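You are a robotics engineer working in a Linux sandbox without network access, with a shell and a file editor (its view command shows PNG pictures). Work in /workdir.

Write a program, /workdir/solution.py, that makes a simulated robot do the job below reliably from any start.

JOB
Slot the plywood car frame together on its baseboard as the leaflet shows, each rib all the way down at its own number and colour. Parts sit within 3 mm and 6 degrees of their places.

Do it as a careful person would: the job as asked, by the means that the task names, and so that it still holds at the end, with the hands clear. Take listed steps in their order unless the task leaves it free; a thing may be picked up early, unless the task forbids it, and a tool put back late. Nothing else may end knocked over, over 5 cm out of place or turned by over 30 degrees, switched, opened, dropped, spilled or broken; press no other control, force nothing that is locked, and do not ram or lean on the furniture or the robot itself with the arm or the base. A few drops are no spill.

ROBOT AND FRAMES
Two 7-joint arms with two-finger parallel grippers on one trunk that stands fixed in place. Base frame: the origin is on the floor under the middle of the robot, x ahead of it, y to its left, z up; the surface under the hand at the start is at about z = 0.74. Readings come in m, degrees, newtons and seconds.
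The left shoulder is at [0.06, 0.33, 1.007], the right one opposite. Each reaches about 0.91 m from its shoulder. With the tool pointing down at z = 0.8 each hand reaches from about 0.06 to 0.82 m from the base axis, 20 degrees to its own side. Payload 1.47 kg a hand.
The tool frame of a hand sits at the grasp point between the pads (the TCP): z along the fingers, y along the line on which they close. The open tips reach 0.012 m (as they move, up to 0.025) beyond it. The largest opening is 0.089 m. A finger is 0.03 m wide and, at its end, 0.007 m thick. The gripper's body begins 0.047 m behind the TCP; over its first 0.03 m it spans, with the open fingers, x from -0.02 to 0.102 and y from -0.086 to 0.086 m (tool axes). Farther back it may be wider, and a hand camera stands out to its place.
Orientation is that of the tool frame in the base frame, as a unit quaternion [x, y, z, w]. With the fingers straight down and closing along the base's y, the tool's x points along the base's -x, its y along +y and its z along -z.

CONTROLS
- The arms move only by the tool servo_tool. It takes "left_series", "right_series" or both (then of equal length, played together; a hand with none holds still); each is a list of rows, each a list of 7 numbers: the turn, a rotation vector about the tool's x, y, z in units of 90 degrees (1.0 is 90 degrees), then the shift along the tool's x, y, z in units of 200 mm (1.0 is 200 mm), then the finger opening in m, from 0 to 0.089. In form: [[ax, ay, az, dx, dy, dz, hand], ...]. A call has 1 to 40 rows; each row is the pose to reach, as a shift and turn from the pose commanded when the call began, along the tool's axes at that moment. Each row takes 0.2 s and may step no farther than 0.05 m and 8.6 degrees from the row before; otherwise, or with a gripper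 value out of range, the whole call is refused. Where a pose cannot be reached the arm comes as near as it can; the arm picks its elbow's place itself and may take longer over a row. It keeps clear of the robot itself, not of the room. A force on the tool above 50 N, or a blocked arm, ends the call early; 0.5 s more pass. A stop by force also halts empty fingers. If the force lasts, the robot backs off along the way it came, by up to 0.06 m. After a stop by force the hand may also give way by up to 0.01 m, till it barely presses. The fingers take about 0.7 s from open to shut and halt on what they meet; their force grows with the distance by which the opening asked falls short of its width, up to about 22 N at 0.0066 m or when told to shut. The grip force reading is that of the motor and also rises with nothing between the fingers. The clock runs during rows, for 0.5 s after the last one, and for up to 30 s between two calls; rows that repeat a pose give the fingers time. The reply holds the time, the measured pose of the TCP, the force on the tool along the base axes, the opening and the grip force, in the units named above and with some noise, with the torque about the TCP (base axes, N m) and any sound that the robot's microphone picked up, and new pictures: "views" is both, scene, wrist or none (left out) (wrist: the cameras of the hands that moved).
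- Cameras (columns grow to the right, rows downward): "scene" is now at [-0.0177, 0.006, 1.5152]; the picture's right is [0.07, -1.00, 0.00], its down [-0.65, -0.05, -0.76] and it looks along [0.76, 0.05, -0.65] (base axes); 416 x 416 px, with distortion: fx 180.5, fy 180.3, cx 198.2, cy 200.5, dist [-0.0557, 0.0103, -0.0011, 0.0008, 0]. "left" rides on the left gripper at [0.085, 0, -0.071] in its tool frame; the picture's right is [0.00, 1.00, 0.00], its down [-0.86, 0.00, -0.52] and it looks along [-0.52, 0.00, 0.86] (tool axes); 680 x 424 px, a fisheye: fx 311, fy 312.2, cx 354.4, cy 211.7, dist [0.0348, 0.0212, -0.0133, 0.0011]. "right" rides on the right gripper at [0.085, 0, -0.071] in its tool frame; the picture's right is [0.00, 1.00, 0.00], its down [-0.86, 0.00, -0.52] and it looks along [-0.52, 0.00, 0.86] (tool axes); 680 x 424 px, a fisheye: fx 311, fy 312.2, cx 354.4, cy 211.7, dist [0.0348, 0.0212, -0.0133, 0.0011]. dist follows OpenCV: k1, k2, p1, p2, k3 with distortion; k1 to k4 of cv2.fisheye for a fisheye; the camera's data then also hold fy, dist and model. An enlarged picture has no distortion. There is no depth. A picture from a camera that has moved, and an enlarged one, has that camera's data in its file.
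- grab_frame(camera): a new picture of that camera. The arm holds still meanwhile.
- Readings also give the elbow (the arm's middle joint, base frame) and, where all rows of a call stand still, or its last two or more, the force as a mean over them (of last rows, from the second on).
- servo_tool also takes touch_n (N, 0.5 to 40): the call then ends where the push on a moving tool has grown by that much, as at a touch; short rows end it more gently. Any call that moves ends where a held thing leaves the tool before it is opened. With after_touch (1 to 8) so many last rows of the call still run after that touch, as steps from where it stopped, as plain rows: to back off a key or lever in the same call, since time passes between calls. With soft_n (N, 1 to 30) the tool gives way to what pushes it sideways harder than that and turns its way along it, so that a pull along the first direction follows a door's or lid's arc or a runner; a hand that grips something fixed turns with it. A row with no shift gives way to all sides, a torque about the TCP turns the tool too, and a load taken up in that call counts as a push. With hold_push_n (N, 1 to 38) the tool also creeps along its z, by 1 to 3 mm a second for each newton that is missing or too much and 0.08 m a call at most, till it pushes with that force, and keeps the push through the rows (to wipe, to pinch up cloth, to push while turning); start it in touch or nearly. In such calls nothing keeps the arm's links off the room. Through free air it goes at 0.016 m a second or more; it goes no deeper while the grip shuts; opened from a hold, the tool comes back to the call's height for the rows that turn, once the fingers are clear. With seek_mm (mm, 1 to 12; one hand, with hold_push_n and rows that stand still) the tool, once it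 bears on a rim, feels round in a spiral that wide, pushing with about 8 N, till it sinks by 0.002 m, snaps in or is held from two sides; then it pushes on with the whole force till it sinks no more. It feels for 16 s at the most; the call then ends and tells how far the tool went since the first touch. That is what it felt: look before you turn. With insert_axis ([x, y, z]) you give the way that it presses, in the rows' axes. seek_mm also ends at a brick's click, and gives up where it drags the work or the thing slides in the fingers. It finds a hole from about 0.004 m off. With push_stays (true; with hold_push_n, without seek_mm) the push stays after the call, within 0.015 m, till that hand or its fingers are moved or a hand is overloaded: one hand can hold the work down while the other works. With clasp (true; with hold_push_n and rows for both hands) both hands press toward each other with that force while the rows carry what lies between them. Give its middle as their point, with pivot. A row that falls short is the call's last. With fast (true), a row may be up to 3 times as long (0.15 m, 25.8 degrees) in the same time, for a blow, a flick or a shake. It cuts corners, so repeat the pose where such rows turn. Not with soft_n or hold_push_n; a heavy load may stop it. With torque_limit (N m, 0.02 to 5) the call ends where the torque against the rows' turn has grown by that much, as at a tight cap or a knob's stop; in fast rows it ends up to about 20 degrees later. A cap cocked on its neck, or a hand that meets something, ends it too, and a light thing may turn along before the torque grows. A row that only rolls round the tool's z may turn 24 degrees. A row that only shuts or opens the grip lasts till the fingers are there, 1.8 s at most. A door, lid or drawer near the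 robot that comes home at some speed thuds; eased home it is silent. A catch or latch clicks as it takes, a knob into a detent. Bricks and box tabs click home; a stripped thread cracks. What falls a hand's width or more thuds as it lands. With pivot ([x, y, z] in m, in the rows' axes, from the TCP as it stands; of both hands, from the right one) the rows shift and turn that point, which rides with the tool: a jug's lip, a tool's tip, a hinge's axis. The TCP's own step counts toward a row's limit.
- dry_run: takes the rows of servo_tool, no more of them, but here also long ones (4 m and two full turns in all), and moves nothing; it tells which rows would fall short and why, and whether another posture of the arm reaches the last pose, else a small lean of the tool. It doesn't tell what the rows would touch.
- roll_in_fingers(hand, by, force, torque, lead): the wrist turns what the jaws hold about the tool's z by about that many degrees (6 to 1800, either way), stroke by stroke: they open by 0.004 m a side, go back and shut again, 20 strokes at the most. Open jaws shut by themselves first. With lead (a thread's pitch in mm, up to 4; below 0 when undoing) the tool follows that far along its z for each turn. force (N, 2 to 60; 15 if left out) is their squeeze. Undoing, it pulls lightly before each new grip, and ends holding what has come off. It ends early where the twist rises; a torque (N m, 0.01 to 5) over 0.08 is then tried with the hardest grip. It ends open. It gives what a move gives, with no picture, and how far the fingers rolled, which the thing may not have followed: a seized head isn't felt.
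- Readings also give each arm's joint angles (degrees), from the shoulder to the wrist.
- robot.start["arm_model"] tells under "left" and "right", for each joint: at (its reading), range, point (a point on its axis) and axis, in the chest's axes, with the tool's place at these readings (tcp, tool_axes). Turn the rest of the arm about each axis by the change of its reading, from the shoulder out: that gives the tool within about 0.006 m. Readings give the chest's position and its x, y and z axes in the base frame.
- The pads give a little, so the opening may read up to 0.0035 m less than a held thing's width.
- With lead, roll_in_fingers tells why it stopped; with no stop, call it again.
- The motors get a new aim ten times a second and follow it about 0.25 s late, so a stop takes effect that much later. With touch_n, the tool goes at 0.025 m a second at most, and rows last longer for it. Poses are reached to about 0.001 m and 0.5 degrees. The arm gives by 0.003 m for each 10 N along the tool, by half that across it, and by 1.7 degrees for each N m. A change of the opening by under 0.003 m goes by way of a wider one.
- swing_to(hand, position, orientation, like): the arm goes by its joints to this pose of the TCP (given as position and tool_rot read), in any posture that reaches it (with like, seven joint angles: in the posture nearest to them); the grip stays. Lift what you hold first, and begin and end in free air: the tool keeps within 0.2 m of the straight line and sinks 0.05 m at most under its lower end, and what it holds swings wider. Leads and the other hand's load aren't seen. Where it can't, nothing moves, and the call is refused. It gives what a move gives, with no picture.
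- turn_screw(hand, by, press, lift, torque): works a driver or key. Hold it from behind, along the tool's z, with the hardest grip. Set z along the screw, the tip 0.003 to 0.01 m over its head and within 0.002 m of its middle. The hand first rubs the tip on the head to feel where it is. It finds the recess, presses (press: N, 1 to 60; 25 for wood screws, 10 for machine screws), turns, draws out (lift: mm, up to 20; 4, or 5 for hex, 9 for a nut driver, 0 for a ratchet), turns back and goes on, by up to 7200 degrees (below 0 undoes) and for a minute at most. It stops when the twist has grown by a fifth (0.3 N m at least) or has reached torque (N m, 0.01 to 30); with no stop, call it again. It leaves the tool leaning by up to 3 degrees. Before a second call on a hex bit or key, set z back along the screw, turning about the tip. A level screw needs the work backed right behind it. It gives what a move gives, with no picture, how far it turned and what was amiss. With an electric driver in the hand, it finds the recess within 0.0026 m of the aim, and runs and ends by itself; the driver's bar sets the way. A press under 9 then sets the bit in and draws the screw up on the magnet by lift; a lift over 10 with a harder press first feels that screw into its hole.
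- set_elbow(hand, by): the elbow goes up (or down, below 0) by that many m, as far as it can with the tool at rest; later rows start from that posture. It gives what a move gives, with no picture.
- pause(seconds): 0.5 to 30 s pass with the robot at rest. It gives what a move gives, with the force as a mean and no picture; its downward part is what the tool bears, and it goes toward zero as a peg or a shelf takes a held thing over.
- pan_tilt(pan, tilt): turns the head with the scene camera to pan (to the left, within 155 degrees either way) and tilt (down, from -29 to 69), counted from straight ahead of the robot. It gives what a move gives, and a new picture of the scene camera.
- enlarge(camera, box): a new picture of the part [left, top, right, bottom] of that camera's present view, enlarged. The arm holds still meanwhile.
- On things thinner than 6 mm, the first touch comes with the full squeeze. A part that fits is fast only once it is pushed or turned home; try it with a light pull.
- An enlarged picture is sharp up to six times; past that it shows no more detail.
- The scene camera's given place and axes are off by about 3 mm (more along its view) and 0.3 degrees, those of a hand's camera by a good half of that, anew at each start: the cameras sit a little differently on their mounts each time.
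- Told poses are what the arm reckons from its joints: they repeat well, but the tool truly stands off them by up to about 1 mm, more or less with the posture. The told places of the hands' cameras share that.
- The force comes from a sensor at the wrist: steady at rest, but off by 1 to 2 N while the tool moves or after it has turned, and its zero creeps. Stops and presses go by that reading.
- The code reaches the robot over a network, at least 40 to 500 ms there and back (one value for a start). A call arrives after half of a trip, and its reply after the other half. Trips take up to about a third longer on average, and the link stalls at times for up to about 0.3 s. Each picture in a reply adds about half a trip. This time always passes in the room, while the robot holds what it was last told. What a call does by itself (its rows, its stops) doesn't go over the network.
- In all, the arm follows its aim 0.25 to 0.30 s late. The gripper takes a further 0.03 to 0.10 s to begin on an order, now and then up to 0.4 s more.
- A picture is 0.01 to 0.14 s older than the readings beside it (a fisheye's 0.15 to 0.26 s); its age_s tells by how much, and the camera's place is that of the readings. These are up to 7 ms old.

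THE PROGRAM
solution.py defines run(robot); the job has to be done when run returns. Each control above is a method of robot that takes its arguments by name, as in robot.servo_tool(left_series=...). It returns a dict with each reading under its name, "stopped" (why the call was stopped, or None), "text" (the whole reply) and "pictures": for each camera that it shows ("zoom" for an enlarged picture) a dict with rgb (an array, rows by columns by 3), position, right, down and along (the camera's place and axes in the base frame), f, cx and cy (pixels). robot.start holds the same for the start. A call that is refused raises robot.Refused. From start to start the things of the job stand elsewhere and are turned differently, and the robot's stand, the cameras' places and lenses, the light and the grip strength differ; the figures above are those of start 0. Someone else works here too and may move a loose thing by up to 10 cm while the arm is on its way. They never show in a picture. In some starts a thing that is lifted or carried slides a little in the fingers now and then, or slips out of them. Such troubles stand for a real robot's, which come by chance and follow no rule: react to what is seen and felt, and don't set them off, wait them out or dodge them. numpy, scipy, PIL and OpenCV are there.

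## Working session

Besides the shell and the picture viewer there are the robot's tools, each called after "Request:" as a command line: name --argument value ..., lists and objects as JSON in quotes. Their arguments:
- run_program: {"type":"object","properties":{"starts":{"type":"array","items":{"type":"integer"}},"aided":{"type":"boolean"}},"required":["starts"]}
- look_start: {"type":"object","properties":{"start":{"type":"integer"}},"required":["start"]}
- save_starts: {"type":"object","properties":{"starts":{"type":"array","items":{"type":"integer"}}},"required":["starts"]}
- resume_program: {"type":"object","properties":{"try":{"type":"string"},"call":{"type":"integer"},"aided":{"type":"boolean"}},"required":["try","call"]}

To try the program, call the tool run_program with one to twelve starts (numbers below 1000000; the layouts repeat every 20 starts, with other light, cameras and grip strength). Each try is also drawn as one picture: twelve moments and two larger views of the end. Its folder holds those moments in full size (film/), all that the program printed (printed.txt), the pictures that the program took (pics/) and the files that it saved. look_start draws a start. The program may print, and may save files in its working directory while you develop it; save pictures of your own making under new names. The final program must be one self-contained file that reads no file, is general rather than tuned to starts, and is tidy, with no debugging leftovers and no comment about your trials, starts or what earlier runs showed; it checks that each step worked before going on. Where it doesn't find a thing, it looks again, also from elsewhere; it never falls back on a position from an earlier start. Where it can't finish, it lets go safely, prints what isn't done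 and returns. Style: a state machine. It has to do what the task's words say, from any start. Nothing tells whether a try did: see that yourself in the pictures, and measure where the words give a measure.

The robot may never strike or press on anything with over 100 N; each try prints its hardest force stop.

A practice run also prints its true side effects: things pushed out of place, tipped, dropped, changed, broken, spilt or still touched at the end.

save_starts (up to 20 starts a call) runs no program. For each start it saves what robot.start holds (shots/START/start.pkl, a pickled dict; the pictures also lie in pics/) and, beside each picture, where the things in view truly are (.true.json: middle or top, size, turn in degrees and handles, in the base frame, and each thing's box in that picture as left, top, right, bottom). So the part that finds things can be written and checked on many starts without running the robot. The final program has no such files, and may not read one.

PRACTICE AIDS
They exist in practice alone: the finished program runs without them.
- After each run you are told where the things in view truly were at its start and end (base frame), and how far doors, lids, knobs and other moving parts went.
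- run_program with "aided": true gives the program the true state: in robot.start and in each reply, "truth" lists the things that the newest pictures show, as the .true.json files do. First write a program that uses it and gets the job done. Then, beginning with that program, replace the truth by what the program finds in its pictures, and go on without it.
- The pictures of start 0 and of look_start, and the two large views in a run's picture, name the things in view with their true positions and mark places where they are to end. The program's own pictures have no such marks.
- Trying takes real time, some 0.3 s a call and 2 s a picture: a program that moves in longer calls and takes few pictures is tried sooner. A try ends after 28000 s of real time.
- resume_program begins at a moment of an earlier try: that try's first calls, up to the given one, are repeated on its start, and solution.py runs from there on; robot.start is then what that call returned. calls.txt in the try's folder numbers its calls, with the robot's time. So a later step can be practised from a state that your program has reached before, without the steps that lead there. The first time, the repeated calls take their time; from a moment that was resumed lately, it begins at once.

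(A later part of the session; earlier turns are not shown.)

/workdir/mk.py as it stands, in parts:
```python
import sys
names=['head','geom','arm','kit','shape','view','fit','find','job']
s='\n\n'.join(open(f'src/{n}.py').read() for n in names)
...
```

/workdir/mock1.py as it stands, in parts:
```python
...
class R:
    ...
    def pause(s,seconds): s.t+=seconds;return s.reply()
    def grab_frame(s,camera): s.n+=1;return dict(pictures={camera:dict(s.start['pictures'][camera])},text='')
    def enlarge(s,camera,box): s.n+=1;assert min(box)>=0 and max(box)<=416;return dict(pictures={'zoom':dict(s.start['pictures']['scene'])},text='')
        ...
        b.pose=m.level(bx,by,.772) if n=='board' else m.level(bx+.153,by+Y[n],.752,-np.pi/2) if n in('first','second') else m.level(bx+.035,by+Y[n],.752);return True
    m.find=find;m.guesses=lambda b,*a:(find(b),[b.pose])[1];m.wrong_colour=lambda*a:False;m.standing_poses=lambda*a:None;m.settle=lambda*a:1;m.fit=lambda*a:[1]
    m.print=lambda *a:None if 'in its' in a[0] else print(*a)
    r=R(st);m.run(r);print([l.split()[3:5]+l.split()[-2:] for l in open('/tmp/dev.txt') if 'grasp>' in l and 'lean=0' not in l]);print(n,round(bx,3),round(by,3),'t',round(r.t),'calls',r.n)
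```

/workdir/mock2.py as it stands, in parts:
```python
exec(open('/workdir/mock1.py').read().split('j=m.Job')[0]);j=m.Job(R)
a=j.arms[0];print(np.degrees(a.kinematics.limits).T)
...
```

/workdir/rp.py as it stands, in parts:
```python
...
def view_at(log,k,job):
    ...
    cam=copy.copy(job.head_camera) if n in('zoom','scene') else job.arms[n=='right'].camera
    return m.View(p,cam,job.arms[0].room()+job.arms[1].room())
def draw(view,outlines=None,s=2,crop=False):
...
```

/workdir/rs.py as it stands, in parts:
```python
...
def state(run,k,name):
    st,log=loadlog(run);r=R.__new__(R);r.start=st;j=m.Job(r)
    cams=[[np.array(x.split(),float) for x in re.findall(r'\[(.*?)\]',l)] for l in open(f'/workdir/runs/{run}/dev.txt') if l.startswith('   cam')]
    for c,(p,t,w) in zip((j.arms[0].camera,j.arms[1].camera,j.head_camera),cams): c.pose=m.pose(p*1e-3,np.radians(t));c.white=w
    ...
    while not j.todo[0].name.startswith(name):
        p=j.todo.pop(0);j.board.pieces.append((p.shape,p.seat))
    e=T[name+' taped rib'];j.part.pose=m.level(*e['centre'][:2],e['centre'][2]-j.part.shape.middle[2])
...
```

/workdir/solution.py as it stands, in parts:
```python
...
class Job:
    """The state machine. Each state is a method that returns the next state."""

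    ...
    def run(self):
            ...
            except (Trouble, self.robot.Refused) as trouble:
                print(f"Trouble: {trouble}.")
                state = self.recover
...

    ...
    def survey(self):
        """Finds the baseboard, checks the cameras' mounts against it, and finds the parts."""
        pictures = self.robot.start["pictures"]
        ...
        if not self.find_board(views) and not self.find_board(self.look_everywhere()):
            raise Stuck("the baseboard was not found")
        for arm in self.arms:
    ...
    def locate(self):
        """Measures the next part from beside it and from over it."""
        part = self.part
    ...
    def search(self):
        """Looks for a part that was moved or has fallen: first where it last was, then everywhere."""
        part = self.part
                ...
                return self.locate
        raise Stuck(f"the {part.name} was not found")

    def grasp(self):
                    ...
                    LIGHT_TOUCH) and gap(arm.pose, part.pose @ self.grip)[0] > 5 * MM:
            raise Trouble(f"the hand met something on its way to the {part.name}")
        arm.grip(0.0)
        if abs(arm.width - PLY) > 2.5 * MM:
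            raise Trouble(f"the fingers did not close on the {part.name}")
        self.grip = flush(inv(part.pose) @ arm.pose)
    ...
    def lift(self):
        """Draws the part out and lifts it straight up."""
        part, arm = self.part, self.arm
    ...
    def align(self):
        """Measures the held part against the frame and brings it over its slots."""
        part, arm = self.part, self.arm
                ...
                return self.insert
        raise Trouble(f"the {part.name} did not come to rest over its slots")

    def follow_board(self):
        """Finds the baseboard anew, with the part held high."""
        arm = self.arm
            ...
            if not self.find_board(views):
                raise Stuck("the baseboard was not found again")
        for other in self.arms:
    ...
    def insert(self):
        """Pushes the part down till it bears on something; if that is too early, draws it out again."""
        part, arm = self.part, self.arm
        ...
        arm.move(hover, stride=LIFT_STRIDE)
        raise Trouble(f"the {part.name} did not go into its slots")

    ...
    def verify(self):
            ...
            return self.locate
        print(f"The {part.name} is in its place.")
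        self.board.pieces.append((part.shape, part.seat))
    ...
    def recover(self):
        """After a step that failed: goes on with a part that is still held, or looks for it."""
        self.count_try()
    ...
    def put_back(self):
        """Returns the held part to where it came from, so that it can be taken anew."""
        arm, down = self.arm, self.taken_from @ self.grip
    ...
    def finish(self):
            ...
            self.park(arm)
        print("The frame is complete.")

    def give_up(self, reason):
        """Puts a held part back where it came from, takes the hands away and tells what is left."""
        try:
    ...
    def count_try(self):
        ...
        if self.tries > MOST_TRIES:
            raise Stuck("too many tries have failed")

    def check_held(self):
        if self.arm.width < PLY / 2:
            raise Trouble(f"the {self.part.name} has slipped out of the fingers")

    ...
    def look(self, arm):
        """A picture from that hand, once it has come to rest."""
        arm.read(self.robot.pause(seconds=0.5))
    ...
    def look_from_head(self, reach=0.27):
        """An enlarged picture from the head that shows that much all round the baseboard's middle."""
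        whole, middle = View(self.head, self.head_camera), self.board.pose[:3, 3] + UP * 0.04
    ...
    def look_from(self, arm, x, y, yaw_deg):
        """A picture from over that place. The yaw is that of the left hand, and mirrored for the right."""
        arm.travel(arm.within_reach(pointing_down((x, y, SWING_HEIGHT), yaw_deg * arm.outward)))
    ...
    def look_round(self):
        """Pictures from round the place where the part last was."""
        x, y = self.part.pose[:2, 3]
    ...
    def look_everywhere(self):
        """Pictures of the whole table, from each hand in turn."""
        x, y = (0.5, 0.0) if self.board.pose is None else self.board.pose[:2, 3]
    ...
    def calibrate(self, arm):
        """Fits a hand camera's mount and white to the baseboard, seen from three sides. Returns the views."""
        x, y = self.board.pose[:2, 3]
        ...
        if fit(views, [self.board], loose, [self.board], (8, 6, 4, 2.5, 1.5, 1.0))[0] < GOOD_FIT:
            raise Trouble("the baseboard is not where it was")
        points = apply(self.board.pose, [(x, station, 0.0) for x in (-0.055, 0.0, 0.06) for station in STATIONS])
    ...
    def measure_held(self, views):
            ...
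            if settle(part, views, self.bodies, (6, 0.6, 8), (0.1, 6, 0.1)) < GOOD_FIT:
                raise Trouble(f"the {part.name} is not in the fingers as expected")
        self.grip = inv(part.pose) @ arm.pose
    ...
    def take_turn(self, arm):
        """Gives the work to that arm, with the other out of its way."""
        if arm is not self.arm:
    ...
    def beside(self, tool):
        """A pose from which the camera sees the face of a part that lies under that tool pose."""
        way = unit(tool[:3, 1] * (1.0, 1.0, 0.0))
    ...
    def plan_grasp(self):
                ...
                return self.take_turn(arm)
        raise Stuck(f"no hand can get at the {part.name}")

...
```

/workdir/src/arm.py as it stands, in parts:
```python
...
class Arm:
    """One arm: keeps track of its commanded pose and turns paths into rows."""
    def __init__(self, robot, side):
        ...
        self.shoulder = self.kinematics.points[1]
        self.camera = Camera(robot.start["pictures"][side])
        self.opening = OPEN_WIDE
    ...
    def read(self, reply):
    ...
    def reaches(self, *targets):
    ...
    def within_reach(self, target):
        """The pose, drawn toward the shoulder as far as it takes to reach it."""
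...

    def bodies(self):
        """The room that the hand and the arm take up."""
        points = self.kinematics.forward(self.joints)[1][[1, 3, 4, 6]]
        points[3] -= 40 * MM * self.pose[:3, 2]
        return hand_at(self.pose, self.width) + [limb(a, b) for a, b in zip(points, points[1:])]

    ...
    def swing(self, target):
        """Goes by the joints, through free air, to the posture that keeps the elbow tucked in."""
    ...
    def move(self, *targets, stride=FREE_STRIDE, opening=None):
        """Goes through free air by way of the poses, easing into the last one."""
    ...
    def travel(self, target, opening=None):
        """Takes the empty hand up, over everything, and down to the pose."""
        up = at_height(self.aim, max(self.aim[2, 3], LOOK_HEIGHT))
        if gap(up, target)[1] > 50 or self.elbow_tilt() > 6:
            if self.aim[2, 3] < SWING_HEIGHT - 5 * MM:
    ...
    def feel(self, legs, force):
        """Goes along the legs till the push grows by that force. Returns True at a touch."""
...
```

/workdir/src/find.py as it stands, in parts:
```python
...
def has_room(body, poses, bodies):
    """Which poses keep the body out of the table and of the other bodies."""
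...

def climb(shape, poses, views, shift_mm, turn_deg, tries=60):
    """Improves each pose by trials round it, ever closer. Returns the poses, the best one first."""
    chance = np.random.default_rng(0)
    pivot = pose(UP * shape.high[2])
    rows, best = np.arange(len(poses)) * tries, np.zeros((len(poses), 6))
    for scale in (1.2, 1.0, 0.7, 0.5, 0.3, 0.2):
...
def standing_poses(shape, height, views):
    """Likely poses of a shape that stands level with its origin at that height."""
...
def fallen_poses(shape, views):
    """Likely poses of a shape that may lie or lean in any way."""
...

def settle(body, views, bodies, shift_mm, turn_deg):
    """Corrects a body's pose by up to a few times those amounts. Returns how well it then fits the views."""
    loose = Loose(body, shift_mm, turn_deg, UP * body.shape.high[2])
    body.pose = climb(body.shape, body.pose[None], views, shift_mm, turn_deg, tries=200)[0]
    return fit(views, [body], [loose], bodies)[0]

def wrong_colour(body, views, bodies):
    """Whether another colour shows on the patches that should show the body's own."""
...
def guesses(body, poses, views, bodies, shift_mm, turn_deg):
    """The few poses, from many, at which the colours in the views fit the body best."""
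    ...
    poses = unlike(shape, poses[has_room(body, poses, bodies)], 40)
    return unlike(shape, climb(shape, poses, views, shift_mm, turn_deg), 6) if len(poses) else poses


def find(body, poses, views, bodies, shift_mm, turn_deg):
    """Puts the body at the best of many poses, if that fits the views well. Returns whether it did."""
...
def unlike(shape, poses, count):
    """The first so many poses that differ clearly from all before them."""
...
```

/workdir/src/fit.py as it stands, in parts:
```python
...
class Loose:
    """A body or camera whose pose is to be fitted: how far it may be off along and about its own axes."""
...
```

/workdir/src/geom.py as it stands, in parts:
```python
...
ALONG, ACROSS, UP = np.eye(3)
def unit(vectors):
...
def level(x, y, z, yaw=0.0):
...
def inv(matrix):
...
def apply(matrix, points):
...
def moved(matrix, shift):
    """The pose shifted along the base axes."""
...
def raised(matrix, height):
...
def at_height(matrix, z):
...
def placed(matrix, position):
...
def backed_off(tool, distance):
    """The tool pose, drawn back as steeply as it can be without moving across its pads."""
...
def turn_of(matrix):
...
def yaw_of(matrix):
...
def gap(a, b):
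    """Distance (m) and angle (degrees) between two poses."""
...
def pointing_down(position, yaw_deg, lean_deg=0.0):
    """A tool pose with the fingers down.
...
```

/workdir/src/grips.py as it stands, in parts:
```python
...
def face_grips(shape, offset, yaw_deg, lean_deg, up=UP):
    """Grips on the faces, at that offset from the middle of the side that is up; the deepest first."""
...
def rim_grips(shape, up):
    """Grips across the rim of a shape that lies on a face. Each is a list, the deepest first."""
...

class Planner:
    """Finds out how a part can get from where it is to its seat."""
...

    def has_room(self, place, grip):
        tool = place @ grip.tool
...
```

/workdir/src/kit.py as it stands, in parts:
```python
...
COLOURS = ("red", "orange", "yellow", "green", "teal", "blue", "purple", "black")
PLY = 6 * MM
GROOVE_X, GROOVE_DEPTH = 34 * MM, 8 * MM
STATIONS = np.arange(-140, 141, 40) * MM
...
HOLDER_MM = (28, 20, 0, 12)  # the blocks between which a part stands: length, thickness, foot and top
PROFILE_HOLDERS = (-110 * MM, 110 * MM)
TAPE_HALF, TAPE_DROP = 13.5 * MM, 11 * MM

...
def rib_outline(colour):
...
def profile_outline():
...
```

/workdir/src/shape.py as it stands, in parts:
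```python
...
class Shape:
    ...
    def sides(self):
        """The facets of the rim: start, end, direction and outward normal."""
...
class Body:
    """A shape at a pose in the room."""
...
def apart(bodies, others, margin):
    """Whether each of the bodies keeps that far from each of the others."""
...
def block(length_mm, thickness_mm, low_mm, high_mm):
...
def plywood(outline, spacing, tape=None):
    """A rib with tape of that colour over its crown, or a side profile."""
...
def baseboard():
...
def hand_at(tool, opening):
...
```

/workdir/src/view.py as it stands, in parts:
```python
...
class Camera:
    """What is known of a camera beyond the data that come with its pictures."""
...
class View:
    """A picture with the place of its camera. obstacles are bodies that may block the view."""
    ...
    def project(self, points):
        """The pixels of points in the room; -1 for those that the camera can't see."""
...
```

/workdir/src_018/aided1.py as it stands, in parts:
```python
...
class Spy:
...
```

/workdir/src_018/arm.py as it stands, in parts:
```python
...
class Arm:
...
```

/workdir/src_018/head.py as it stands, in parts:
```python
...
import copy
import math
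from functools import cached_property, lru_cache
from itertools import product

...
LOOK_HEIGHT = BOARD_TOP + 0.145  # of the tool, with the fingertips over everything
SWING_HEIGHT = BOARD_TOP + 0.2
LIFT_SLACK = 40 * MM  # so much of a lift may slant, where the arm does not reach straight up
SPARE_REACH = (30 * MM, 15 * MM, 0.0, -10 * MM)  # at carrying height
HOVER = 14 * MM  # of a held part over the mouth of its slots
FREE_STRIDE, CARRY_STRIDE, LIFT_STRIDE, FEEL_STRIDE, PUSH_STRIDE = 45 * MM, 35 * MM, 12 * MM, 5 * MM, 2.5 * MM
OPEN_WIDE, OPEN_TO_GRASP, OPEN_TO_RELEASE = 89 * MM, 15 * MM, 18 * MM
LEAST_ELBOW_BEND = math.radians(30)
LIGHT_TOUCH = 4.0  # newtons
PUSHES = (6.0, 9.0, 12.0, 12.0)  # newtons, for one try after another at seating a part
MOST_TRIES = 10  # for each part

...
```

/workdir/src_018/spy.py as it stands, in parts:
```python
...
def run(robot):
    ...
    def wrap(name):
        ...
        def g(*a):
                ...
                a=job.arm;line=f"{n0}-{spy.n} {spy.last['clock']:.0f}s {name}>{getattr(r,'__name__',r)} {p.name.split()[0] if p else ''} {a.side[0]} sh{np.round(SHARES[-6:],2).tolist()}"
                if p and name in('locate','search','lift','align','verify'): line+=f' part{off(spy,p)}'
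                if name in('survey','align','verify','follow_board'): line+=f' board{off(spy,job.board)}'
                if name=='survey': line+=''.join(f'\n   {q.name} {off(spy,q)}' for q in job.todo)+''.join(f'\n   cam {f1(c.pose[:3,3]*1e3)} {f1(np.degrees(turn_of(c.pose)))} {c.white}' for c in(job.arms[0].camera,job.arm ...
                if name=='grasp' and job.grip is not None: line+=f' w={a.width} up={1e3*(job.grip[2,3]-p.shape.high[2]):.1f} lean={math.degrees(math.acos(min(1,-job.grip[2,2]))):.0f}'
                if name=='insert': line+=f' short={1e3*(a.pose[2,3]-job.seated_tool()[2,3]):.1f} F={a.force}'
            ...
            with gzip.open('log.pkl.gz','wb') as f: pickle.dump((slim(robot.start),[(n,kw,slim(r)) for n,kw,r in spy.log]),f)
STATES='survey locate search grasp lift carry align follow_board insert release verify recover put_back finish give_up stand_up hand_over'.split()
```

```bash
cd /workdir && python - <<'EOF'
import re
def sub(f,a,b,n=1):
    s=open(f).read();assert s.count(a)>=1,(f,a);open(f,'w').write(s.replace(a,b) if n==0 else s.replace(a,b,n))
sub('mk.py',"'find','job'","'find','parts','grips','job'")
sub('src/head.py',"import math\n","import math\nfrom collections import namedtuple\n")
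sub('src/head.py',"OPEN_WIDE, OPEN_TO_GRASP, OPEN_TO_RELEASE = 89 * MM, 15 * MM, 18 * MM\n","OPEN_WIDE, OPEN_TO_TAKE_OVER, OPEN_TO_RELEASE = 89 * MM, 30 * MM, 18 * MM\nSTEEPEST_PINCH = 28.0  # degrees between a rim's normal and the line of the pads' push\n")
sub('src/head.py',"PUSHES = (6.0, 9.0, 12.0, 12.0)  # newtons, for one try after another at seating a part\n","PUSHES = ((6.0, 0.0), (9.0, 0.0), (12.0, 1.5 * MM), (12.0, -1.5 * MM))  # newtons and offset, try after try\nMOST_LEAN = 1.5 * MM  # of the side profiles, at half their height\n")
sub('src/head.py',"SWING_HEIGHT = BOARD_TOP + 0.2\n","SWING_HEIGHT = BOARD_TOP + 0.2\nMID_AIR_HEIGHT = BOARD_TOP + 0.28  # where a held part can be turned over\n")
sub('src/find.py','def climb(shape, poses, views, shift_mm, turn_deg, tries=60):','def climb(shape, poses, views, shift_mm, turn_deg, pivot, tries=60):')
sub('src/find.py','    pivot = pose(UP * shape.high[2])\n','    pivot = pose(pivot)\n')
sub('src/find.py','''def settle(body, views, bodies, shift_mm, turn_deg):
    """Corrects a body's pose by up to a few times those amounts. Returns how well it then fits the views."""
    loose = Loose(body, shift_mm, turn_deg, UP * body.shape.high[2])
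    body.pose = climb(body.shape, body.pose[None], views, shift_mm, turn_deg, tries=200)[0]
''','''def settle(body, views, bodies, shift_mm, turn_deg, about_foot=False):
    """Corrects a body's pose by up to a few times those amounts. Returns how well it then fits the views."""
    pivot = UP * (0.0 if about_foot else body.shape.high[2])
    loose = Loose(body, shift_mm, turn_deg, pivot)
    body.pose = climb(body.shape, body.pose[None], views, shift_mm, turn_deg, pivot, tries=200)[0]
''')
sub('src/find.py','''    return unlike(shape, climb(shape, poses, views, shift_mm, turn_deg), 6) if len(poses) else poses
''','''    if len(poses):
        poses = climb(shape, poses, views, shift_mm, turn_deg, UP * shape.high[2])
    return unlike(shape, poses, 6)
''')
sub('src/kit.py','PROFILE_HOLDERS = (-110 * MM, 110 * MM)\n','')
EOF
cat > src/parts.py <<'EOF'
# ---------------------------------------------------------------- parts

class Part(Body):
    """A piece of the frame.

    seat is its pose on the baseboard. Coming down, it meets its slots at the height entry over that, and it can
    catch on an edge down to the height catch. turns are the turns that leave it looking the same, and holders
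    the places along it where it stands between blocks.
    """

    def __init__(self, name, shape, seat, entry):
        super().__init__(shape)
        self.name, self.seat, self.entry = name, seat, entry

    def ways_round(self, board):
        """The poses that put the part where it is, the one nearest to its seat's bearing first."""
        seat = board.pose @ self.seat
        return sorted((self.pose @ turn for turn in self.turns), key=lambda place: gap(place, seat)[1])

    def is_seated(self, board):
        distance, angle = gap(self.ways_round(board)[0], board.pose @ self.seat)
        return distance < 2.2 * MM and angle < 5.0

    def lowest(self, place):
        return apply(place, self.shape.skin)[:, 2].min()

    def over_all(self, tool, grip):
        """The tool pose, raised or lowered so that the hand and the part in that grip pass over everything."""
        return raised(tool, CARRY_HEIGHT - min(self.lowest(tool @ inv(grip.tool)), tool[2, 3] - 30 * MM))


class Profile(Part):
    catch, turns, holders = GROOVE_DEPTH, (np.eye(4),), (-110 * MM, 110 * MM)

    def __init__(self, name, groove):
        super().__init__(f"{name} side profile", plywood(profile_outline(), 5 * MM),
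                         level(groove, 0.0, -GROOVE_DEPTH, -math.pi / 2), GROOVE_DEPTH)


class Rib(Part):
    catch, turns, holders = 16.5 * MM, (np.eye(4), level(0.0, 0.0, 0.0, math.pi)), (0.0,)

    def __init__(self, colour, station):
        mouth = max(z for x, z in profile_outline() if abs(x + station) < PLY)
        super().__init__(f"{colour} rib", plywood(rib_outline(colour), 3 * MM, colour), level(0.0, station, 0.0),
                         mouth - GROOVE_DEPTH)


class Seated(Body):
    """A part that is in its place, and so moves with the baseboard."""

    def __init__(self, part, board):
        self.part, self.board = part, board
        super().__init__(part.shape, board.pose @ part.seat)

    @property
    def pose(self):
        return self.board.pose @ self.on_board

    @pose.setter
    def pose(self, place):
        self.on_board = inv(self.board.pose) @ place

    def offset(self):
        """How far its middle is from where it belongs, along the baseboard's axes."""
        return apply(self.on_board, self.shape.middle) - apply(self.part.seat, self.shape.middle)


def kit_parts():
    """The parts in the leaflet's order."""
    return [Profile("first", -GROOVE_X), Profile("second", GROOVE_X), *map(Rib, COLOURS, STATIONS)]
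EOF
python - <<'EOF'
s=open('/workdir/src/grips.py').read()
a=s.index('class Planner:')
s=s[:a]+'''# How a part goes from one hand to the other: its pose in mid-air, the arm that takes it, that arm's grip,
# and the turn from the part's frame to the frame in which that grip is given.
Relay = namedtuple("Relay", "meeting taker grip turn")


class Planner:
    """Finds out how a part can get from where it is to its seat."""

    def __init__(self, part, board, obstacles, mid_air):
        self.part, self.board, self.obstacles, self.mid_air = part, board, obstacles, mid_air
        self.seat = board.pose @ part.seat
        self.floor = max(TABLE_TOP, min(MAT_TOP, part.lowest(part.pose))) - 0.6 * MM

    def direct(self, arms):
        """(arm, pose of the part, grip, None) for a hand that takes the part by its crown and seats it, or None."""
        for place, arm in product(self.part.ways_round(self.board), arms):
            for grip in self.crown_grips(arm, [place, self.seat], range(-30, 51, 5)):
                return arm, place, grip, None
        return None

    def relayed(self, arms):
        """(arm, pose of the part, grip, relay) for a hand that takes the part as it lies and passes it on, or None."""
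        place = self.part.pose
        takes = {arm: list(self.crown_grips(arm, [self.seat], range(-20, 41, 10))) for arm in arms}
        for given in filter(None, (self.deepest(grips, [place]) for grips in self.any_grips())):
            hand = hand_at(given.tool, given.opening)
            for giver, taker in (arms, arms[::-1]):
                for taken, turn in product(takes[taker] if self.reaches(giver, place, given, 0.0) else (), self.part.turns):
                    if apart(hand, hand_at(turn @ taken.tool, OPEN_TO_TAKE_OVER), 6 * MM):
                        meeting = self.meeting(giver, given.tool, taker, turn @ taken.tool)
                        if meeting is not None:
                            return giver, place, given, Relay(meeting, taker, taken, turn)
        return None

    def crown_grips(self, arm, places, leans):
        """The grips on the crown that the arm can use at all the places; the most central and upright first."""
        yaw = 0 if self.seat[:3, 0] @ (self.seat[:3, 3] - arm.shoulder) > 0 else 180
        choices = product(np.array([0, 12, -12, 24, -24, 32, -32]) * MM, leans, SPARE_REACH)
        grips = {}
        for offset, lean, spare in sorted(choices, key=lambda c: abs(c[1]) + (2 * abs(c[0]) - 0.8 * c[2]) / MM):
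            if (offset, lean) not in grips:
                grips[offset, lean] = self.deepest(face_grips(self.part.shape, offset, yaw, lean), places)
            grip = grips[offset, lean]
            if grip is not None and all(self.reaches(arm, place, grip, spare) for place in places):
                grips[offset, lean] = None
                yield grip

    def any_grips(self):
        """All ways to take the part from above, as it stands or lies."""
        shape, up = self.part.shape, self.part.pose[2, :3]
        if abs(up[1]) < 0.85:
            for offset, lean, yaw in product((0, 20, -20, 40, -40, 55, -55), (0, 20, -20, 40, -40), (0, 180)):
                yield face_grips(shape, offset * MM, yaw, lean, up)
        if abs(up[1]) > 0.5:
            yield from rim_grips(shape, up)

    def deepest(self, grips, places):
        """The first of the grips that has room at all the places, if the last one has."""
        if grips and all(self.has_room(place, grips[-1]) for place in places):
            return next(grip for grip in grips if all(self.has_room(place, grip) for place in places))
        return None

'''+s[s.index('    def has_room(self, place, grip):'):]
open('/workdir/src/grips.py','w').write(s)
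EOF
cat > src/job.py <<'EOF'
# ---------------------------------------------------------------- the job

class Job:
    """The state machine. Each state is a method that returns the next state."""

    def __init__(self, robot):
        self.robot = robot
        self.arms = [Arm(robot, "left"), Arm(robot, "right")]
        self.head = robot.start["pictures"]["scene"]
        self.head_camera = Camera(self.head)
        self.board = Body(baseboard())
        self.holders = []
        self.todo, self.done = kit_parts(), []
        self.arm = self.arms[0]
        self.grip = self.relay = self.taken_from = None
        self.holding = False
        self.tries = 0  # for the part in work
        self.misses = 0  # at seating it

    def run(self):
        state = self.survey
        while state is not None:
            try:
                state = state()
            except (Trouble, self.robot.Refused) as trouble:
                print(f"Trouble: {trouble}.")
                state = self.recover
            except Stuck as reason:
                self.give_up(reason)
                state = None

    # ------------------------------------------------------------ states

    def survey(self):
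        """Finds the baseboard, checks the cameras' mounts against it, and finds the parts."""
        pictures = self.robot.start["pictures"]
        views = [View(pictures[arm.side], arm.camera) for arm in self.arms] + [View(self.head, self.head_camera)]
        if (self.tries or not self.find_board(views)) and not self.find_board(self.look_everywhere()):
            raise Stuck("the baseboard was not found")
        for arm in self.arms:
            self.park(arm)
        views = []
        for arm in self.arms:
            views += self.calibrate(arm)
        likely = []
        for part in self.todo:  # rough poses of all come first, since the parts hide one another
            poses = standing_poses(part.shape, MAT_TOP, views)
            likely.append(guesses(part, poses, views, self.bodies, (6, 2, 0), (0, 0, 2)))
            part.pose = next(iter(likely[-1]), None)
        for part, poses in zip(self.todo, likely):
            if part.pose is not None and not find(part, poses, views, self.bodies, (3, 1, 0), (0, 0, 1)):
                part.pose = None
        first, second = self.todo[:2]
        if first.pose is not None and second.pose is not None and first.pose[1, 3] < second.pose[1, 3]:
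            first.pose, second.pose = second.pose, first.pose
        view = self.look_from_head(0.45)
        fit([view], self.bodies, [Loose(view.camera, (3, 3, 4), 0.3)], self.bodies, (10, 8, 6, 4, 3, 2))
        self.head_camera = view.camera
        self.holders = [Body(block(*HOLDER_MM), part.pose @ pose(ALONG * x))
                        for part in self.todo if part.pose is not None for x in part.holders]
        return self.locate

    def locate(self):
        """Measures the next part from beside it and from over it."""
        part = self.part
        self.count_try()
        if part.pose is None:
            return self.search
        arm = self.plan_grasp()
        over = self.over(part.pose @ self.grip.tool)
        views = []
        for place in (self.beside(over), over):
            arm.travel(place, self.grip.opening)
            views.append(self.look(arm))
        expected, sunk = part.pose, MAT_TOP - part.lowest(part.pose)
        if abs(sunk) < 4 * MM and part.pose[2, 2] > 0.99:
            part.pose = raised(part.pose, sunk)
            share = settle(part, views, self.bodies, (3, 3, 0.1), (3, 0.4, 1.5))
        else:
            share = settle(part, views, self.bodies, (2, 2, 2), (2, 1.5, 1.5))
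        if share < GOOD_FIT or wrong_colour(part, views, self.bodies):
            part.pose = expected
            return self.search
        return self.verify if part.is_seated(self.board) else self.grasp

    def search(self):
        """Looks for a part that was moved or has fallen: first where it last was, then everywhere."""
        part = self.part
        for look in ([self.look_round] if part.pose is not None else []) + [self.look_everywhere]:
            views = look()
            poses = [standing_poses(part.shape, MAT_TOP, views), fallen_poses(part.shape, views)]
            if find(part, np.vstack(poses), views, self.bodies, (5, 4, 4), (6, 6, 6)):
                return self.locate
        raise Stuck(f"the {part.name} was not found")

    def grasp(self):
        part, arm = self.part, self.arm
        if self.plan_grasp() is not arm:
            return self.locate
        arm.travel(self.over(part.pose @ self.grip.tool), self.grip.opening)
        self.take(arm, self.grip)
        self.holding, self.taken_from = True, arm.aim @ inv(self.grip.tool)
        return self.straighten if part.is_seated(self.board) else self.lift

    def lift(self):
        """Draws the part out and lifts it straight up."""
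        out = backed_off(self.arm.aim, 14 * MM)
        self.arm.move(out, raised(self.part.over_all(out, self.grip), -LIFT_SLACK), self.carrying(out),
                      stride=LIFT_STRIDE)
        self.check_held()
        return self.carry

    def carry(self):
        if self.relay is not None:
            self.convey(self.relay.meeting @ self.grip.tool)
            return self.hand_over
        self.convey(self.carrying(self.seated_tool()))
        return self.align

    def hand_over(self):
        """Passes the part to the other hand, which takes it by its crown."""
        part, giver = self.part, self.arm
        meeting, taker, grip, turn = self.relay
        self.check_held()
        try:
            taker.move(taker.within_reach(at_height(taker.aim, MID_AIR_HEIGHT)), opening=OPEN_TO_TAKE_OVER)
            taker.swing(backed_off(meeting @ turn @ grip.tool, 0.1))
            self.measure_held([self.look(giver), self.look(taker)], ((3, 3, 3), (3, 3, 3)), ((6, 6, 6), (9, 9, 9)))
            part.pose = part.pose @ turn
            self.take(taker, grip)
            self.arm, self.grip, self.relay = taker, grip, None
            self.taken_from = placed(self.board.pose @ part.seat,
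                                     apply(self.taken_from, part.shape.middle) * (1.0, 1.0, 0.0) + UP * MAT_TOP)
        finally:
            self.idle.grip(OPEN_WIDE if self.idle is giver else OPEN_TO_TAKE_OVER)
            self.idle.move(backed_off(self.idle.aim, 0.1), stride=LIFT_STRIDE)
            self.park(self.idle)
        return self.carry

    def align(self):
        """Measures the held part against the frame and brings it over its slots."""
        part, arm = self.part, self.arm
        for _ in range(4):
            self.check_held()
            views = [self.look(arm), self.look_from_head()]
            if not self.measure_frame(views):
                return self.follow_board
            self.measure_held(views, ((1.2, 0.6, 4), (0.1, 0.8, 0.1)), ((6, 0.6, 8), (0.1, 6, 0.1)))
            hover = raised(self.seated_tool(), part.entry + HOVER)
            distance, angle = gap(arm.pose, hover)
            arm.move(at_height(hover, max(hover[2, 3], arm.aim[2, 3])), hover, stride=LIFT_STRIDE)
            if distance < 6 * MM and angle < 1.5:
                return self.insert
        raise Trouble(f"the {part.name} did not come to rest over its slots")

    def follow_board(self):
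        """Finds the baseboard anew, with the part held high."""
        arm = self.arm
        self.count_try()
        views = [self.look_from_head(0.45)]
        high = self.carrying(arm.aim)
        for place in (high, self.beside(high)):
            arm.move(place, stride=CARRY_STRIDE)
            views.append(self.look(arm))
        if not self.find_board(views) and not self.find_board(views + [self.look(self.idle)]):
            raise Stuck("the baseboard was not found again")
        self.park(self.idle)
        return self.carry

    def insert(self):
        """Pushes the part down till it bears on something; if that is too early, draws it out again."""
        part, arm = self.part, self.arm
        home, hover = self.seated_tool(), arm.aim
        arm.feel([(raised(home, -6 * MM), PUSH_STRIDE)], PUSHES[self.misses][0])
        self.check_held()
        if arm.pose[2, 3] - home[2, 3] < 0.55 * part.catch:
            return self.release
        arm.move(hover, stride=LIFT_STRIDE)
        raise Trouble(f"the {part.name} did not go into its slots")

    def straighten(self):
        """Shifts the seated rib along itself, which draws the side profiles upright."""
        arm = self.arm
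        for _ in range(5):
            if not self.measure_frame([self.look(arm)]) or abs(self.profile_offset()[0]) < MOST_LEAN / 3:
                break
            arm.feel([(moved(arm.aim, -0.5 * self.profile_offset()[0] * self.board.pose[:3, 0]), PUSH_STRIDE)],
                     LIGHT_TOUCH)
        return self.release

    def release(self):
        self.let_go()
        self.part.pose = self.board.pose @ self.part.seat
        return self.verify

    def verify(self):
        """Looks whether the part is all the way down in its place, and the frame upright."""
        part, arm = self.part, self.arm
        arm.travel(self.beside(at_height(arm.aim, max(arm.aim[2, 3], LOOK_HEIGHT))))
        views = [self.look(arm), self.look_from_head()]
        if not self.measure_frame(views) or settle(part, views, self.bodies, (2, 2, 3), (2, 1.5, 1)) < GOOD_FIT:
            self.count_try()
            return self.search
        if not part.is_seated(self.board):
            self.misses = min(self.misses + 1, len(PUSHES) - 1)
            return self.locate
        if isinstance(part, Rib) and abs(self.profile_offset()[0]) > MOST_LEAN and self.tries < MOST_TRIES / 2:
            self.count_try()
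            return self.grasp
        print(f"The {part.name} is in its place.")
        self.done.append(Seated(self.todo.pop(0), self.board))
        self.tries = self.misses = 0
        return self.locate if self.todo else self.finish

    def recover(self):
        """After a step that failed: goes on with a part that is still held, or looks for it."""
        self.count_try()
        arm = self.arm
        if not self.holders or not self.todo:
            return self.survey if self.todo else self.finish
        arm.grip(arm.opening)
        if self.holding and arm.width > PLY / 2:
            self.misses = (self.misses + 1) % len(PUSHES)
            return self.carry if self.misses else self.put_back
        if self.holding:
            self.part.pose = at_height(arm.pose @ inv(self.grip.tool), MAT_TOP)
        self.let_go()
        return self.search

    def put_back(self):
        """Returns the held part to where it came from, so that it can be taken anew."""
        down = self.taken_from @ self.grip.tool
        self.convey(self.carrying(down))
        self.arm.feel([(raised(self.part.over_all(down, self.grip), -LIFT_SLACK), FEEL_STRIDE), (down, FEEL_STRIDE)],
                      LIGHT_TOUCH)
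        self.let_go()
        self.part.pose = self.taken_from
        return self.search

    def finish(self):
        for arm in self.arms:
            self.park(arm)
        print("The frame is complete.")

    def give_up(self, reason):
        """Puts a held part back where it came from, takes the hands away and tells what is left."""
        try:
            if self.holding:
                self.put_back()
            for arm in self.arms if self.board.pose is not None else ():
                self.park(arm)
        except (Trouble, self.robot.Refused) as trouble:
            print(f"Trouble: {trouble}.")
        left = ", ".join(part.name for part in self.todo) or "nothing"
        print(f"Not finished, because {reason}. Not in place: {left}.")

    # ------------------------------------------------------------ bookkeeping

    @property
    def part(self):
        return self.todo[0]

    @property
    def idle(self):
        return self.arms[self.arm is self.arms[0]]

    @property
    def bodies(self):
        return [body for body in [self.board] + self.done + self.todo if body.pose is not None]

    @property
    def profiles(self):
        return [body for body in self.done if isinstance(body.part, Profile)]

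    @property
    def mid_air(self):
        x, y = self.board.pose[:2, 3]
        return np.array([max(x - 0.1, 0.42), y, MID_AIR_HEIGHT])

    def levelled_board(self):
        return level(*self.board.pose[:2, 3], BOARD_TOP, yaw_of(self.board.pose))

    def profile_offset(self):
        return np.mean([profile.offset() for profile in self.profiles], axis=0)

    def count_try(self):
        self.tries += 1
        if self.tries > MOST_TRIES:
            raise Stuck("too many tries have failed")

    def check_held(self):
        if self.arm.width < PLY / 2:
            raise Trouble(f"the {self.part.name} has slipped out of the fingers")

    # ------------------------------------------------------------ looking

    def look(self, arm):
        """A picture from that hand, once it has come to rest."""
        arm.read(self.robot.pause(seconds=0.5))
        picture = self.robot.grab_frame(camera=arm.side)["pictures"][arm.side]
        return View(picture, arm.camera, arm.hand() + self.arms[arm is self.arms[0]].bodies())

    def look_from_head(self, reach=0.27):
        """An enlarged picture from the head that shows that much all round the baseboard's middle."""
        whole, middle = View(self.head, self.head_camera), self.board.pose[:3, 3] + UP * 0.04
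        half = reach * self.head["f"] / np.linalg.norm(middle - whole.pose[:3, 3])
        u, v = np.clip(whole.project(middle[None])[0], half, np.array(whole.rgb.shape[1::-1]) - half)
        box = [int(side) for side in (u - half, v - half, u + half, v + half)]
        picture = self.robot.enlarge(camera="scene", box=box)["pictures"]["zoom"]
        return View(picture, copy.copy(self.head_camera), self.arms[0].bodies() + self.arms[1].bodies())

    def look_from(self, arm, x, y, yaw_deg):
        """A picture from over that place. The yaw is that of the left hand, and mirrored for the right."""
        arm.travel(arm.within_reach(pointing_down((x, y, SWING_HEIGHT), yaw_deg * arm.outward)))
        return self.look(arm)

    def look_round(self):
        """Pictures from round the place where the part last was."""
        x, y = self.part.pose[:2, 3]
        arm = self.take_turn(self.arms_by_side(y)[0])
        return [self.look_from(arm, x + dx, y + dy * arm.outward, yaw)
                for dx, dy, yaw in ((-0.02, 0.07, 0), (-0.02, -0.07, 0), (0.03, 0.0, -90), (-0.02, 0.02, -135))]

    def look_everywhere(self):
        """Pictures of the whole table, from each hand in turn."""
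        x, y = (0.5, 0.0) if self.board.pose is None else self.board.pose[:2, 3]
        views = []
        for arm in self.arms:
            self.take_turn(arm)
            views += [self.look_from(arm, x + dx, y + dy * arm.outward, yaw)
                      for dx, dy, yaw in ((0.1, 0.36, -135), (0.05, 0.05, -135), (-0.05, 0.08, 0), (-0.05, 0.32, 0))]
        return views

    def calibrate(self, arm):
        """Fits a hand camera's mount and white to the baseboard, seen from three sides. Returns the views."""
        x, y = self.board.pose[:2, 3]
        views = [self.look_from(arm, x + dx, y + dy * arm.outward, yaw) for dx, dy, yaw in
                 ((0.08, 0.33, -135), (0.05, 0.06, -135), (0.0, 0.1, 0), (0.02, 0.24, 30))]
        self.park(arm)
        self.board.pose = self.levelled_board()
        loose = [Loose(self.board, (10, 10, 0.5), (0.05, 0.05, 2)), Loose(arm.camera, (1.8, 1.8, 2.8), 0.2)]
        if fit(views, [self.board], loose, [self.board], (8, 6, 4, 2.5, 1.5, 1.0))[0] < GOOD_FIT:
            raise Trouble("the baseboard is not where it was")
        points = apply(self.board.pose, [(x, station, 0.0) for x in (-0.055, 0.0, 0.06) for station in STATIONS])
        arm.camera.white = np.median(np.vstack([view.sample(view.project(points)[None])[0][view.sees(points, [])]
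                                                for view in views]), axis=0)
        return views

    def find_board(self, views):
        poses = standing_poses(self.board.shape, BOARD_TOP, views)
        return find(self.board, poses, views, self.done, (5, 5, 0), (0, 0, 2))

    def measure_frame(self, views):
        """Corrects the baseboard and the profiles from a hand's view, and with them the place of the head's."""
        if self.holding:
            self.part.pose = self.arm.pose @ inv(self.grip.tool)
        expected = self.board.pose = self.levelled_board()
        if settle(self.board, views[:1], self.bodies, (2.5, 2.5, 0.4), (0.03, 0.03, 0.7)) < GOOD_FIT:
            self.board.pose = expected
            return False
        for profile in self.profiles:
            profile.on_board = profile.part.seat
            if settle(profile, views[:1], self.bodies, (0.8, 0.2, 0.4), (1.5, 0.03, 0.05), about_foot=True) < GOOD_FIT:
                profile.on_board = profile.part.seat
        for view in views[1:]:
            fit([view], [self.board] + self.done, [Loose(view.camera, 2, 0.15)], self.bodies)
        return True

    def measure_held(self, views, *spreads):
        """Corrects the grip from pictures of the held part, allowing it one spread after the other."""
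        part, arm = self.part, self.arm
        self.check_held()
        part.pose = arm.pose @ inv(self.grip.tool)
        if not any(settle(part, views, self.bodies, *spread) > GOOD_FIT for spread in spreads):
            raise Trouble(f"the {part.name} is not in the fingers as expected")
        self.grip.tool = inv(part.pose) @ arm.pose

    # ------------------------------------------------------------ moving

    def arms_by_side(self, y):
        return self.arms if y > self.board.pose[1, 3] else self.arms[::-1]

    def take_turn(self, arm):
        """Gives the work to that arm, with the other out of its way."""
        if arm is not self.arm:
            self.park(self.arm)
            self.arm = arm
        return arm

    def park(self, arm):
        x, y = (0.5, 0.0) if self.board.pose is None else self.board.pose[:2, 3]
        arm.travel(arm.within_reach(pointing_down((max(x - 0.02, 0.5), y + 0.35 * arm.outward, SWING_HEIGHT), 0)))

    def over(self, tool):
        """The pose over everything from which the hand comes down to that tool pose."""
        back = backed_off(tool, 0.06)
        return self.arm.within_reach(at_height(back, max(back[2, 3], LOOK_HEIGHT)))

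    def beside(self, tool):
        """A pose from which the camera sees the face of a part that lies under that tool pose."""
        way = unit(tool[:3, 1] * (1.0, 1.0, 0.0))
        return self.arm.within_reach(moved(tool, way * math.copysign(0.07, way @ (self.arm.shoulder - tool[:3, 3]))))

    def carrying(self, tool):
        return self.arm.within_reach(self.part.over_all(tool, self.grip))

    def seated_tool(self):
        """The tool's pose with the held part in its place. A rib follows the slots in the profiles."""
        shift = np.zeros(3)
        if isinstance(self.part, Rib):
            shift[1] = self.profile_offset()[1]
        shift[0] = PUSHES[self.misses][1]
        return self.board.pose @ pose(shift) @ self.part.seat @ self.grip.tool

    def convey(self, target):
        """Takes the held part over everything to that tool pose; a wide turn is made in mid-air."""
        arm = self.arm
        up = max(arm.aim, self.carrying(arm.aim), key=lambda tool: tool[2, 3])
        if gap(up, target)[1] > 40:
            arm.move(up, arm.within_reach(placed(up, self.mid_air)), stride=CARRY_STRIDE)
            arm.swing(placed(target, self.mid_air))
            up = arm.aim
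        arm.move(up, target, stride=CARRY_STRIDE)

    def take(self, arm, grip):
        """Comes down on the part and closes the fingers on it."""
        part = self.part
        tool = part.pose @ grip.tool
        touched = arm.feel([(backed_off(tool, 0.04), FEEL_STRIDE), (tool, FEEL_STRIDE)], LIGHT_TOUCH)
        if touched and gap(arm.pose, tool)[0] > 5 * MM:
            raise Trouble(f"the hand met something on its way to the {part.name}")
        arm.grip(0.0)
        if abs(arm.width - grip.width) > 2 * MM + 0.1 * grip.width:
            raise Trouble(f"the fingers did not close on the {part.name}")
        off = inv(tool) @ arm.pose  # the pads draw the part into their middle, but don't shift it along them
        grip.tool = grip.tool @ pose(off[:3, 3] * (1.0, 0.0, 1.0), turn_of(off) * ACROSS)

    def let_go(self):
        arm = self.arm
        arm.grip(max(arm.opening, OPEN_TO_RELEASE, self.grip.opening if self.grip else 0.0))
        self.holding = False
        if arm.aim[2, 3] < LOOK_HEIGHT:
            back = backed_off(arm.aim, 0.04)
            arm.move(back, at_height(back, max(back[2, 3], LOOK_HEIGHT)), stride=CARRY_STRIDE)

    def plan_grasp(self):
        """Chooses the arm and the grip for the part as it stands or lies. Returns the arm."""
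        part = self.part
        obstacles = [body for body in self.bodies if body is not part] + self.holders
        planner, arms = Planner(part, self.board, obstacles, self.mid_air), self.arms_by_side(part.pose[1, 3])
        plan = planner.direct(arms) or planner.relayed(arms)
        if plan is None:
            raise Stuck(f"no hand can get at the {part.name}")
        arm, part.pose, self.grip, self.relay = plan
        return self.take_turn(arm)


def run(robot):
    Job(robot).run()
EOF
python - <<'EOF'
import os;os.chdir('/workdir')
def sub(f,a,b,n=1):
    s=open(f).read();assert s.count(a)>=1,(f,a);open(f,'w').write(s.replace(a,b) if n==0 else s.replace(a,b,n))
sub('src/arm.py','''    def bodies(self):
''','''    def hand(self):
        return hand_at(self.pose, self.width)

    def bodies(self):
''')
sub('src/arm.py','return hand_at(self.pose, self.width) + [limb','return self.hand() + [limb')
sub('src/arm.py','''        up = at_height(self.aim, max(self.aim[2, 3], LOOK_HEIGHT))
        if gap(up''','''        if np.allclose(self.aim, target, atol=0.003) and opening in (None, self.opening):
            return
        up = at_height(self.aim, max(self.aim[2, 3], LOOK_HEIGHT))
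        if gap(up''')
sub('src/spy.py',"line+=f' w={a.width} up={1e3*(job.grip[2,3]-p.shape.high[2]):.1f} lean={math.degrees(math.acos(min(1,-job.grip[2,2]))):.0f}'","g=job.grip.tool;line+=f' w={a.width}/{job.grip.width:.4f} at={g[0,3]*1e3:.0f} up={1e3*(g[2,3]-p.shape.high[2]):.1f} lean={math.degrees(math.acos(min(1,-g[2,2]))):.0f}'+(' RELAY' if job.relay else '')")
sub('src/spy.py',"in('locate','search','lift','align','verify')","in('locate','search','align','verify','hand_over')")
sub('src/spy.py',"                if name=='survey': line","                if name in('align','verify','straighten') and job.profiles: line+=f' prof{f1(job.profile_offset()*1e3)}'\n                if name=='survey': line")
sub('src/spy.py',"stand_up hand_over","straighten hand_over inspect")
sub('rp.py',"job.arms[0].room()+job.arms[1].room())","job.arms[0].bodies()+job.arms[1].bodies() if n in('zoom','scene') else job.arms[n=='right'].hand()+job.arms[n!='right'].bodies())")
sub('rs.py',"j.board.pieces.append((p.shape,p.seat))","j.done.append(m.Seated(p,j.board))")
sub('mock1.py',"m.settle=lambda*a:1","m.settle=lambda*a,**k:1")
sub('mock1.py',"l.split()[-2:]","l.split()[-3:]")
EOF
grep -n "self.arms\[0\].room\|room()" src_018/*.py | head; sed -n '/def room/,/^$/p' src_018/arm.py; python mk.py && time python mock1.py 4 5 6 8 10 13
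```

```text
src_018/job.py:289:        return View(picture, arm.camera, self.arms[0].room() + self.arms[1].room())
src_018/job.py:298:        return View(picture, copy.copy(self.head_camera), self.arms[0].room() + self.arms[1].room())
    def room(self, tool=None, opening=None):
        """The shapes and poses that the hand takes up, as it is or at that pose and opening."""
        tool, opening = (self.pose, self.width) if tool is None else (tool, opening)
        return [(shape, tool @ place) for shape, place in gripper(round(max(opening, 0.0) / MM))]

1635 lines
   far right [ 0.632 -0.291  0.919] 247
The frame is complete.
[['second', 'r', 'at=0', 'up=-7.3', 'lean=35'], ['yellow', 'r', 'at=0', 'up=3.0', 'lean=10'], ['teal', 'r', 'at=0', 'up=-5.0', 'lean=25'], ['purple', 'r', 'at=-0', 'up=4.0', 'lean=45']]
4 0.6 0.155 t 347 calls 299
The frame is complete.
[['first', 'l', 'at=-0', 'up=-7.3', 'lean=5'], ['second', 'r', 'at=-0', 'up=-7.3', 'lean=20'], ['red', 'l', 'at=0', 'up=14.0', 'lean=5'], ['teal', 'r', 'at=0', 'up=-5.0', 'lean=5'], ['purple', 'r', 'at=-0', 'up=-5.0', 'lean=20']]
5 0.6 0.055 t 346 calls 299
The frame is complete.
[['first', 'l', 'at=-0', 'up=-7.3', 'lean=5'], ['second', 'r', 'at=0', 'up=-7.3', 'lean=5'], ['red', 'l', 'at=0', 'up=14.0', 'lean=5']]
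6 0.55 0.005 t 345 calls 299
The frame is complete.
[]
8 0.45 0.055 t 346 calls 299
The frame is complete.
[['first', 'l', 'at=-0', 'up=-7.3', 'lean=10'], ['red', 'l', 'at=0', 'up=16.0', 'lean=15']]
10 0.55 -0.045 t 346 calls 299
The frame is complete.
[['second', 'r', 'at=0', 'up=-7.3', 'lean=30'], ['teal', 'r', 'at=0', 'up=-5.0', 'lean=15'], ['purple', 'r', 'at=0', 'up=2.0', 'lean=40']]
13 0.55 0.155 t 347 calls 299
real	0m24.689s
user	0m24.267s
sys	0m0.480s
```

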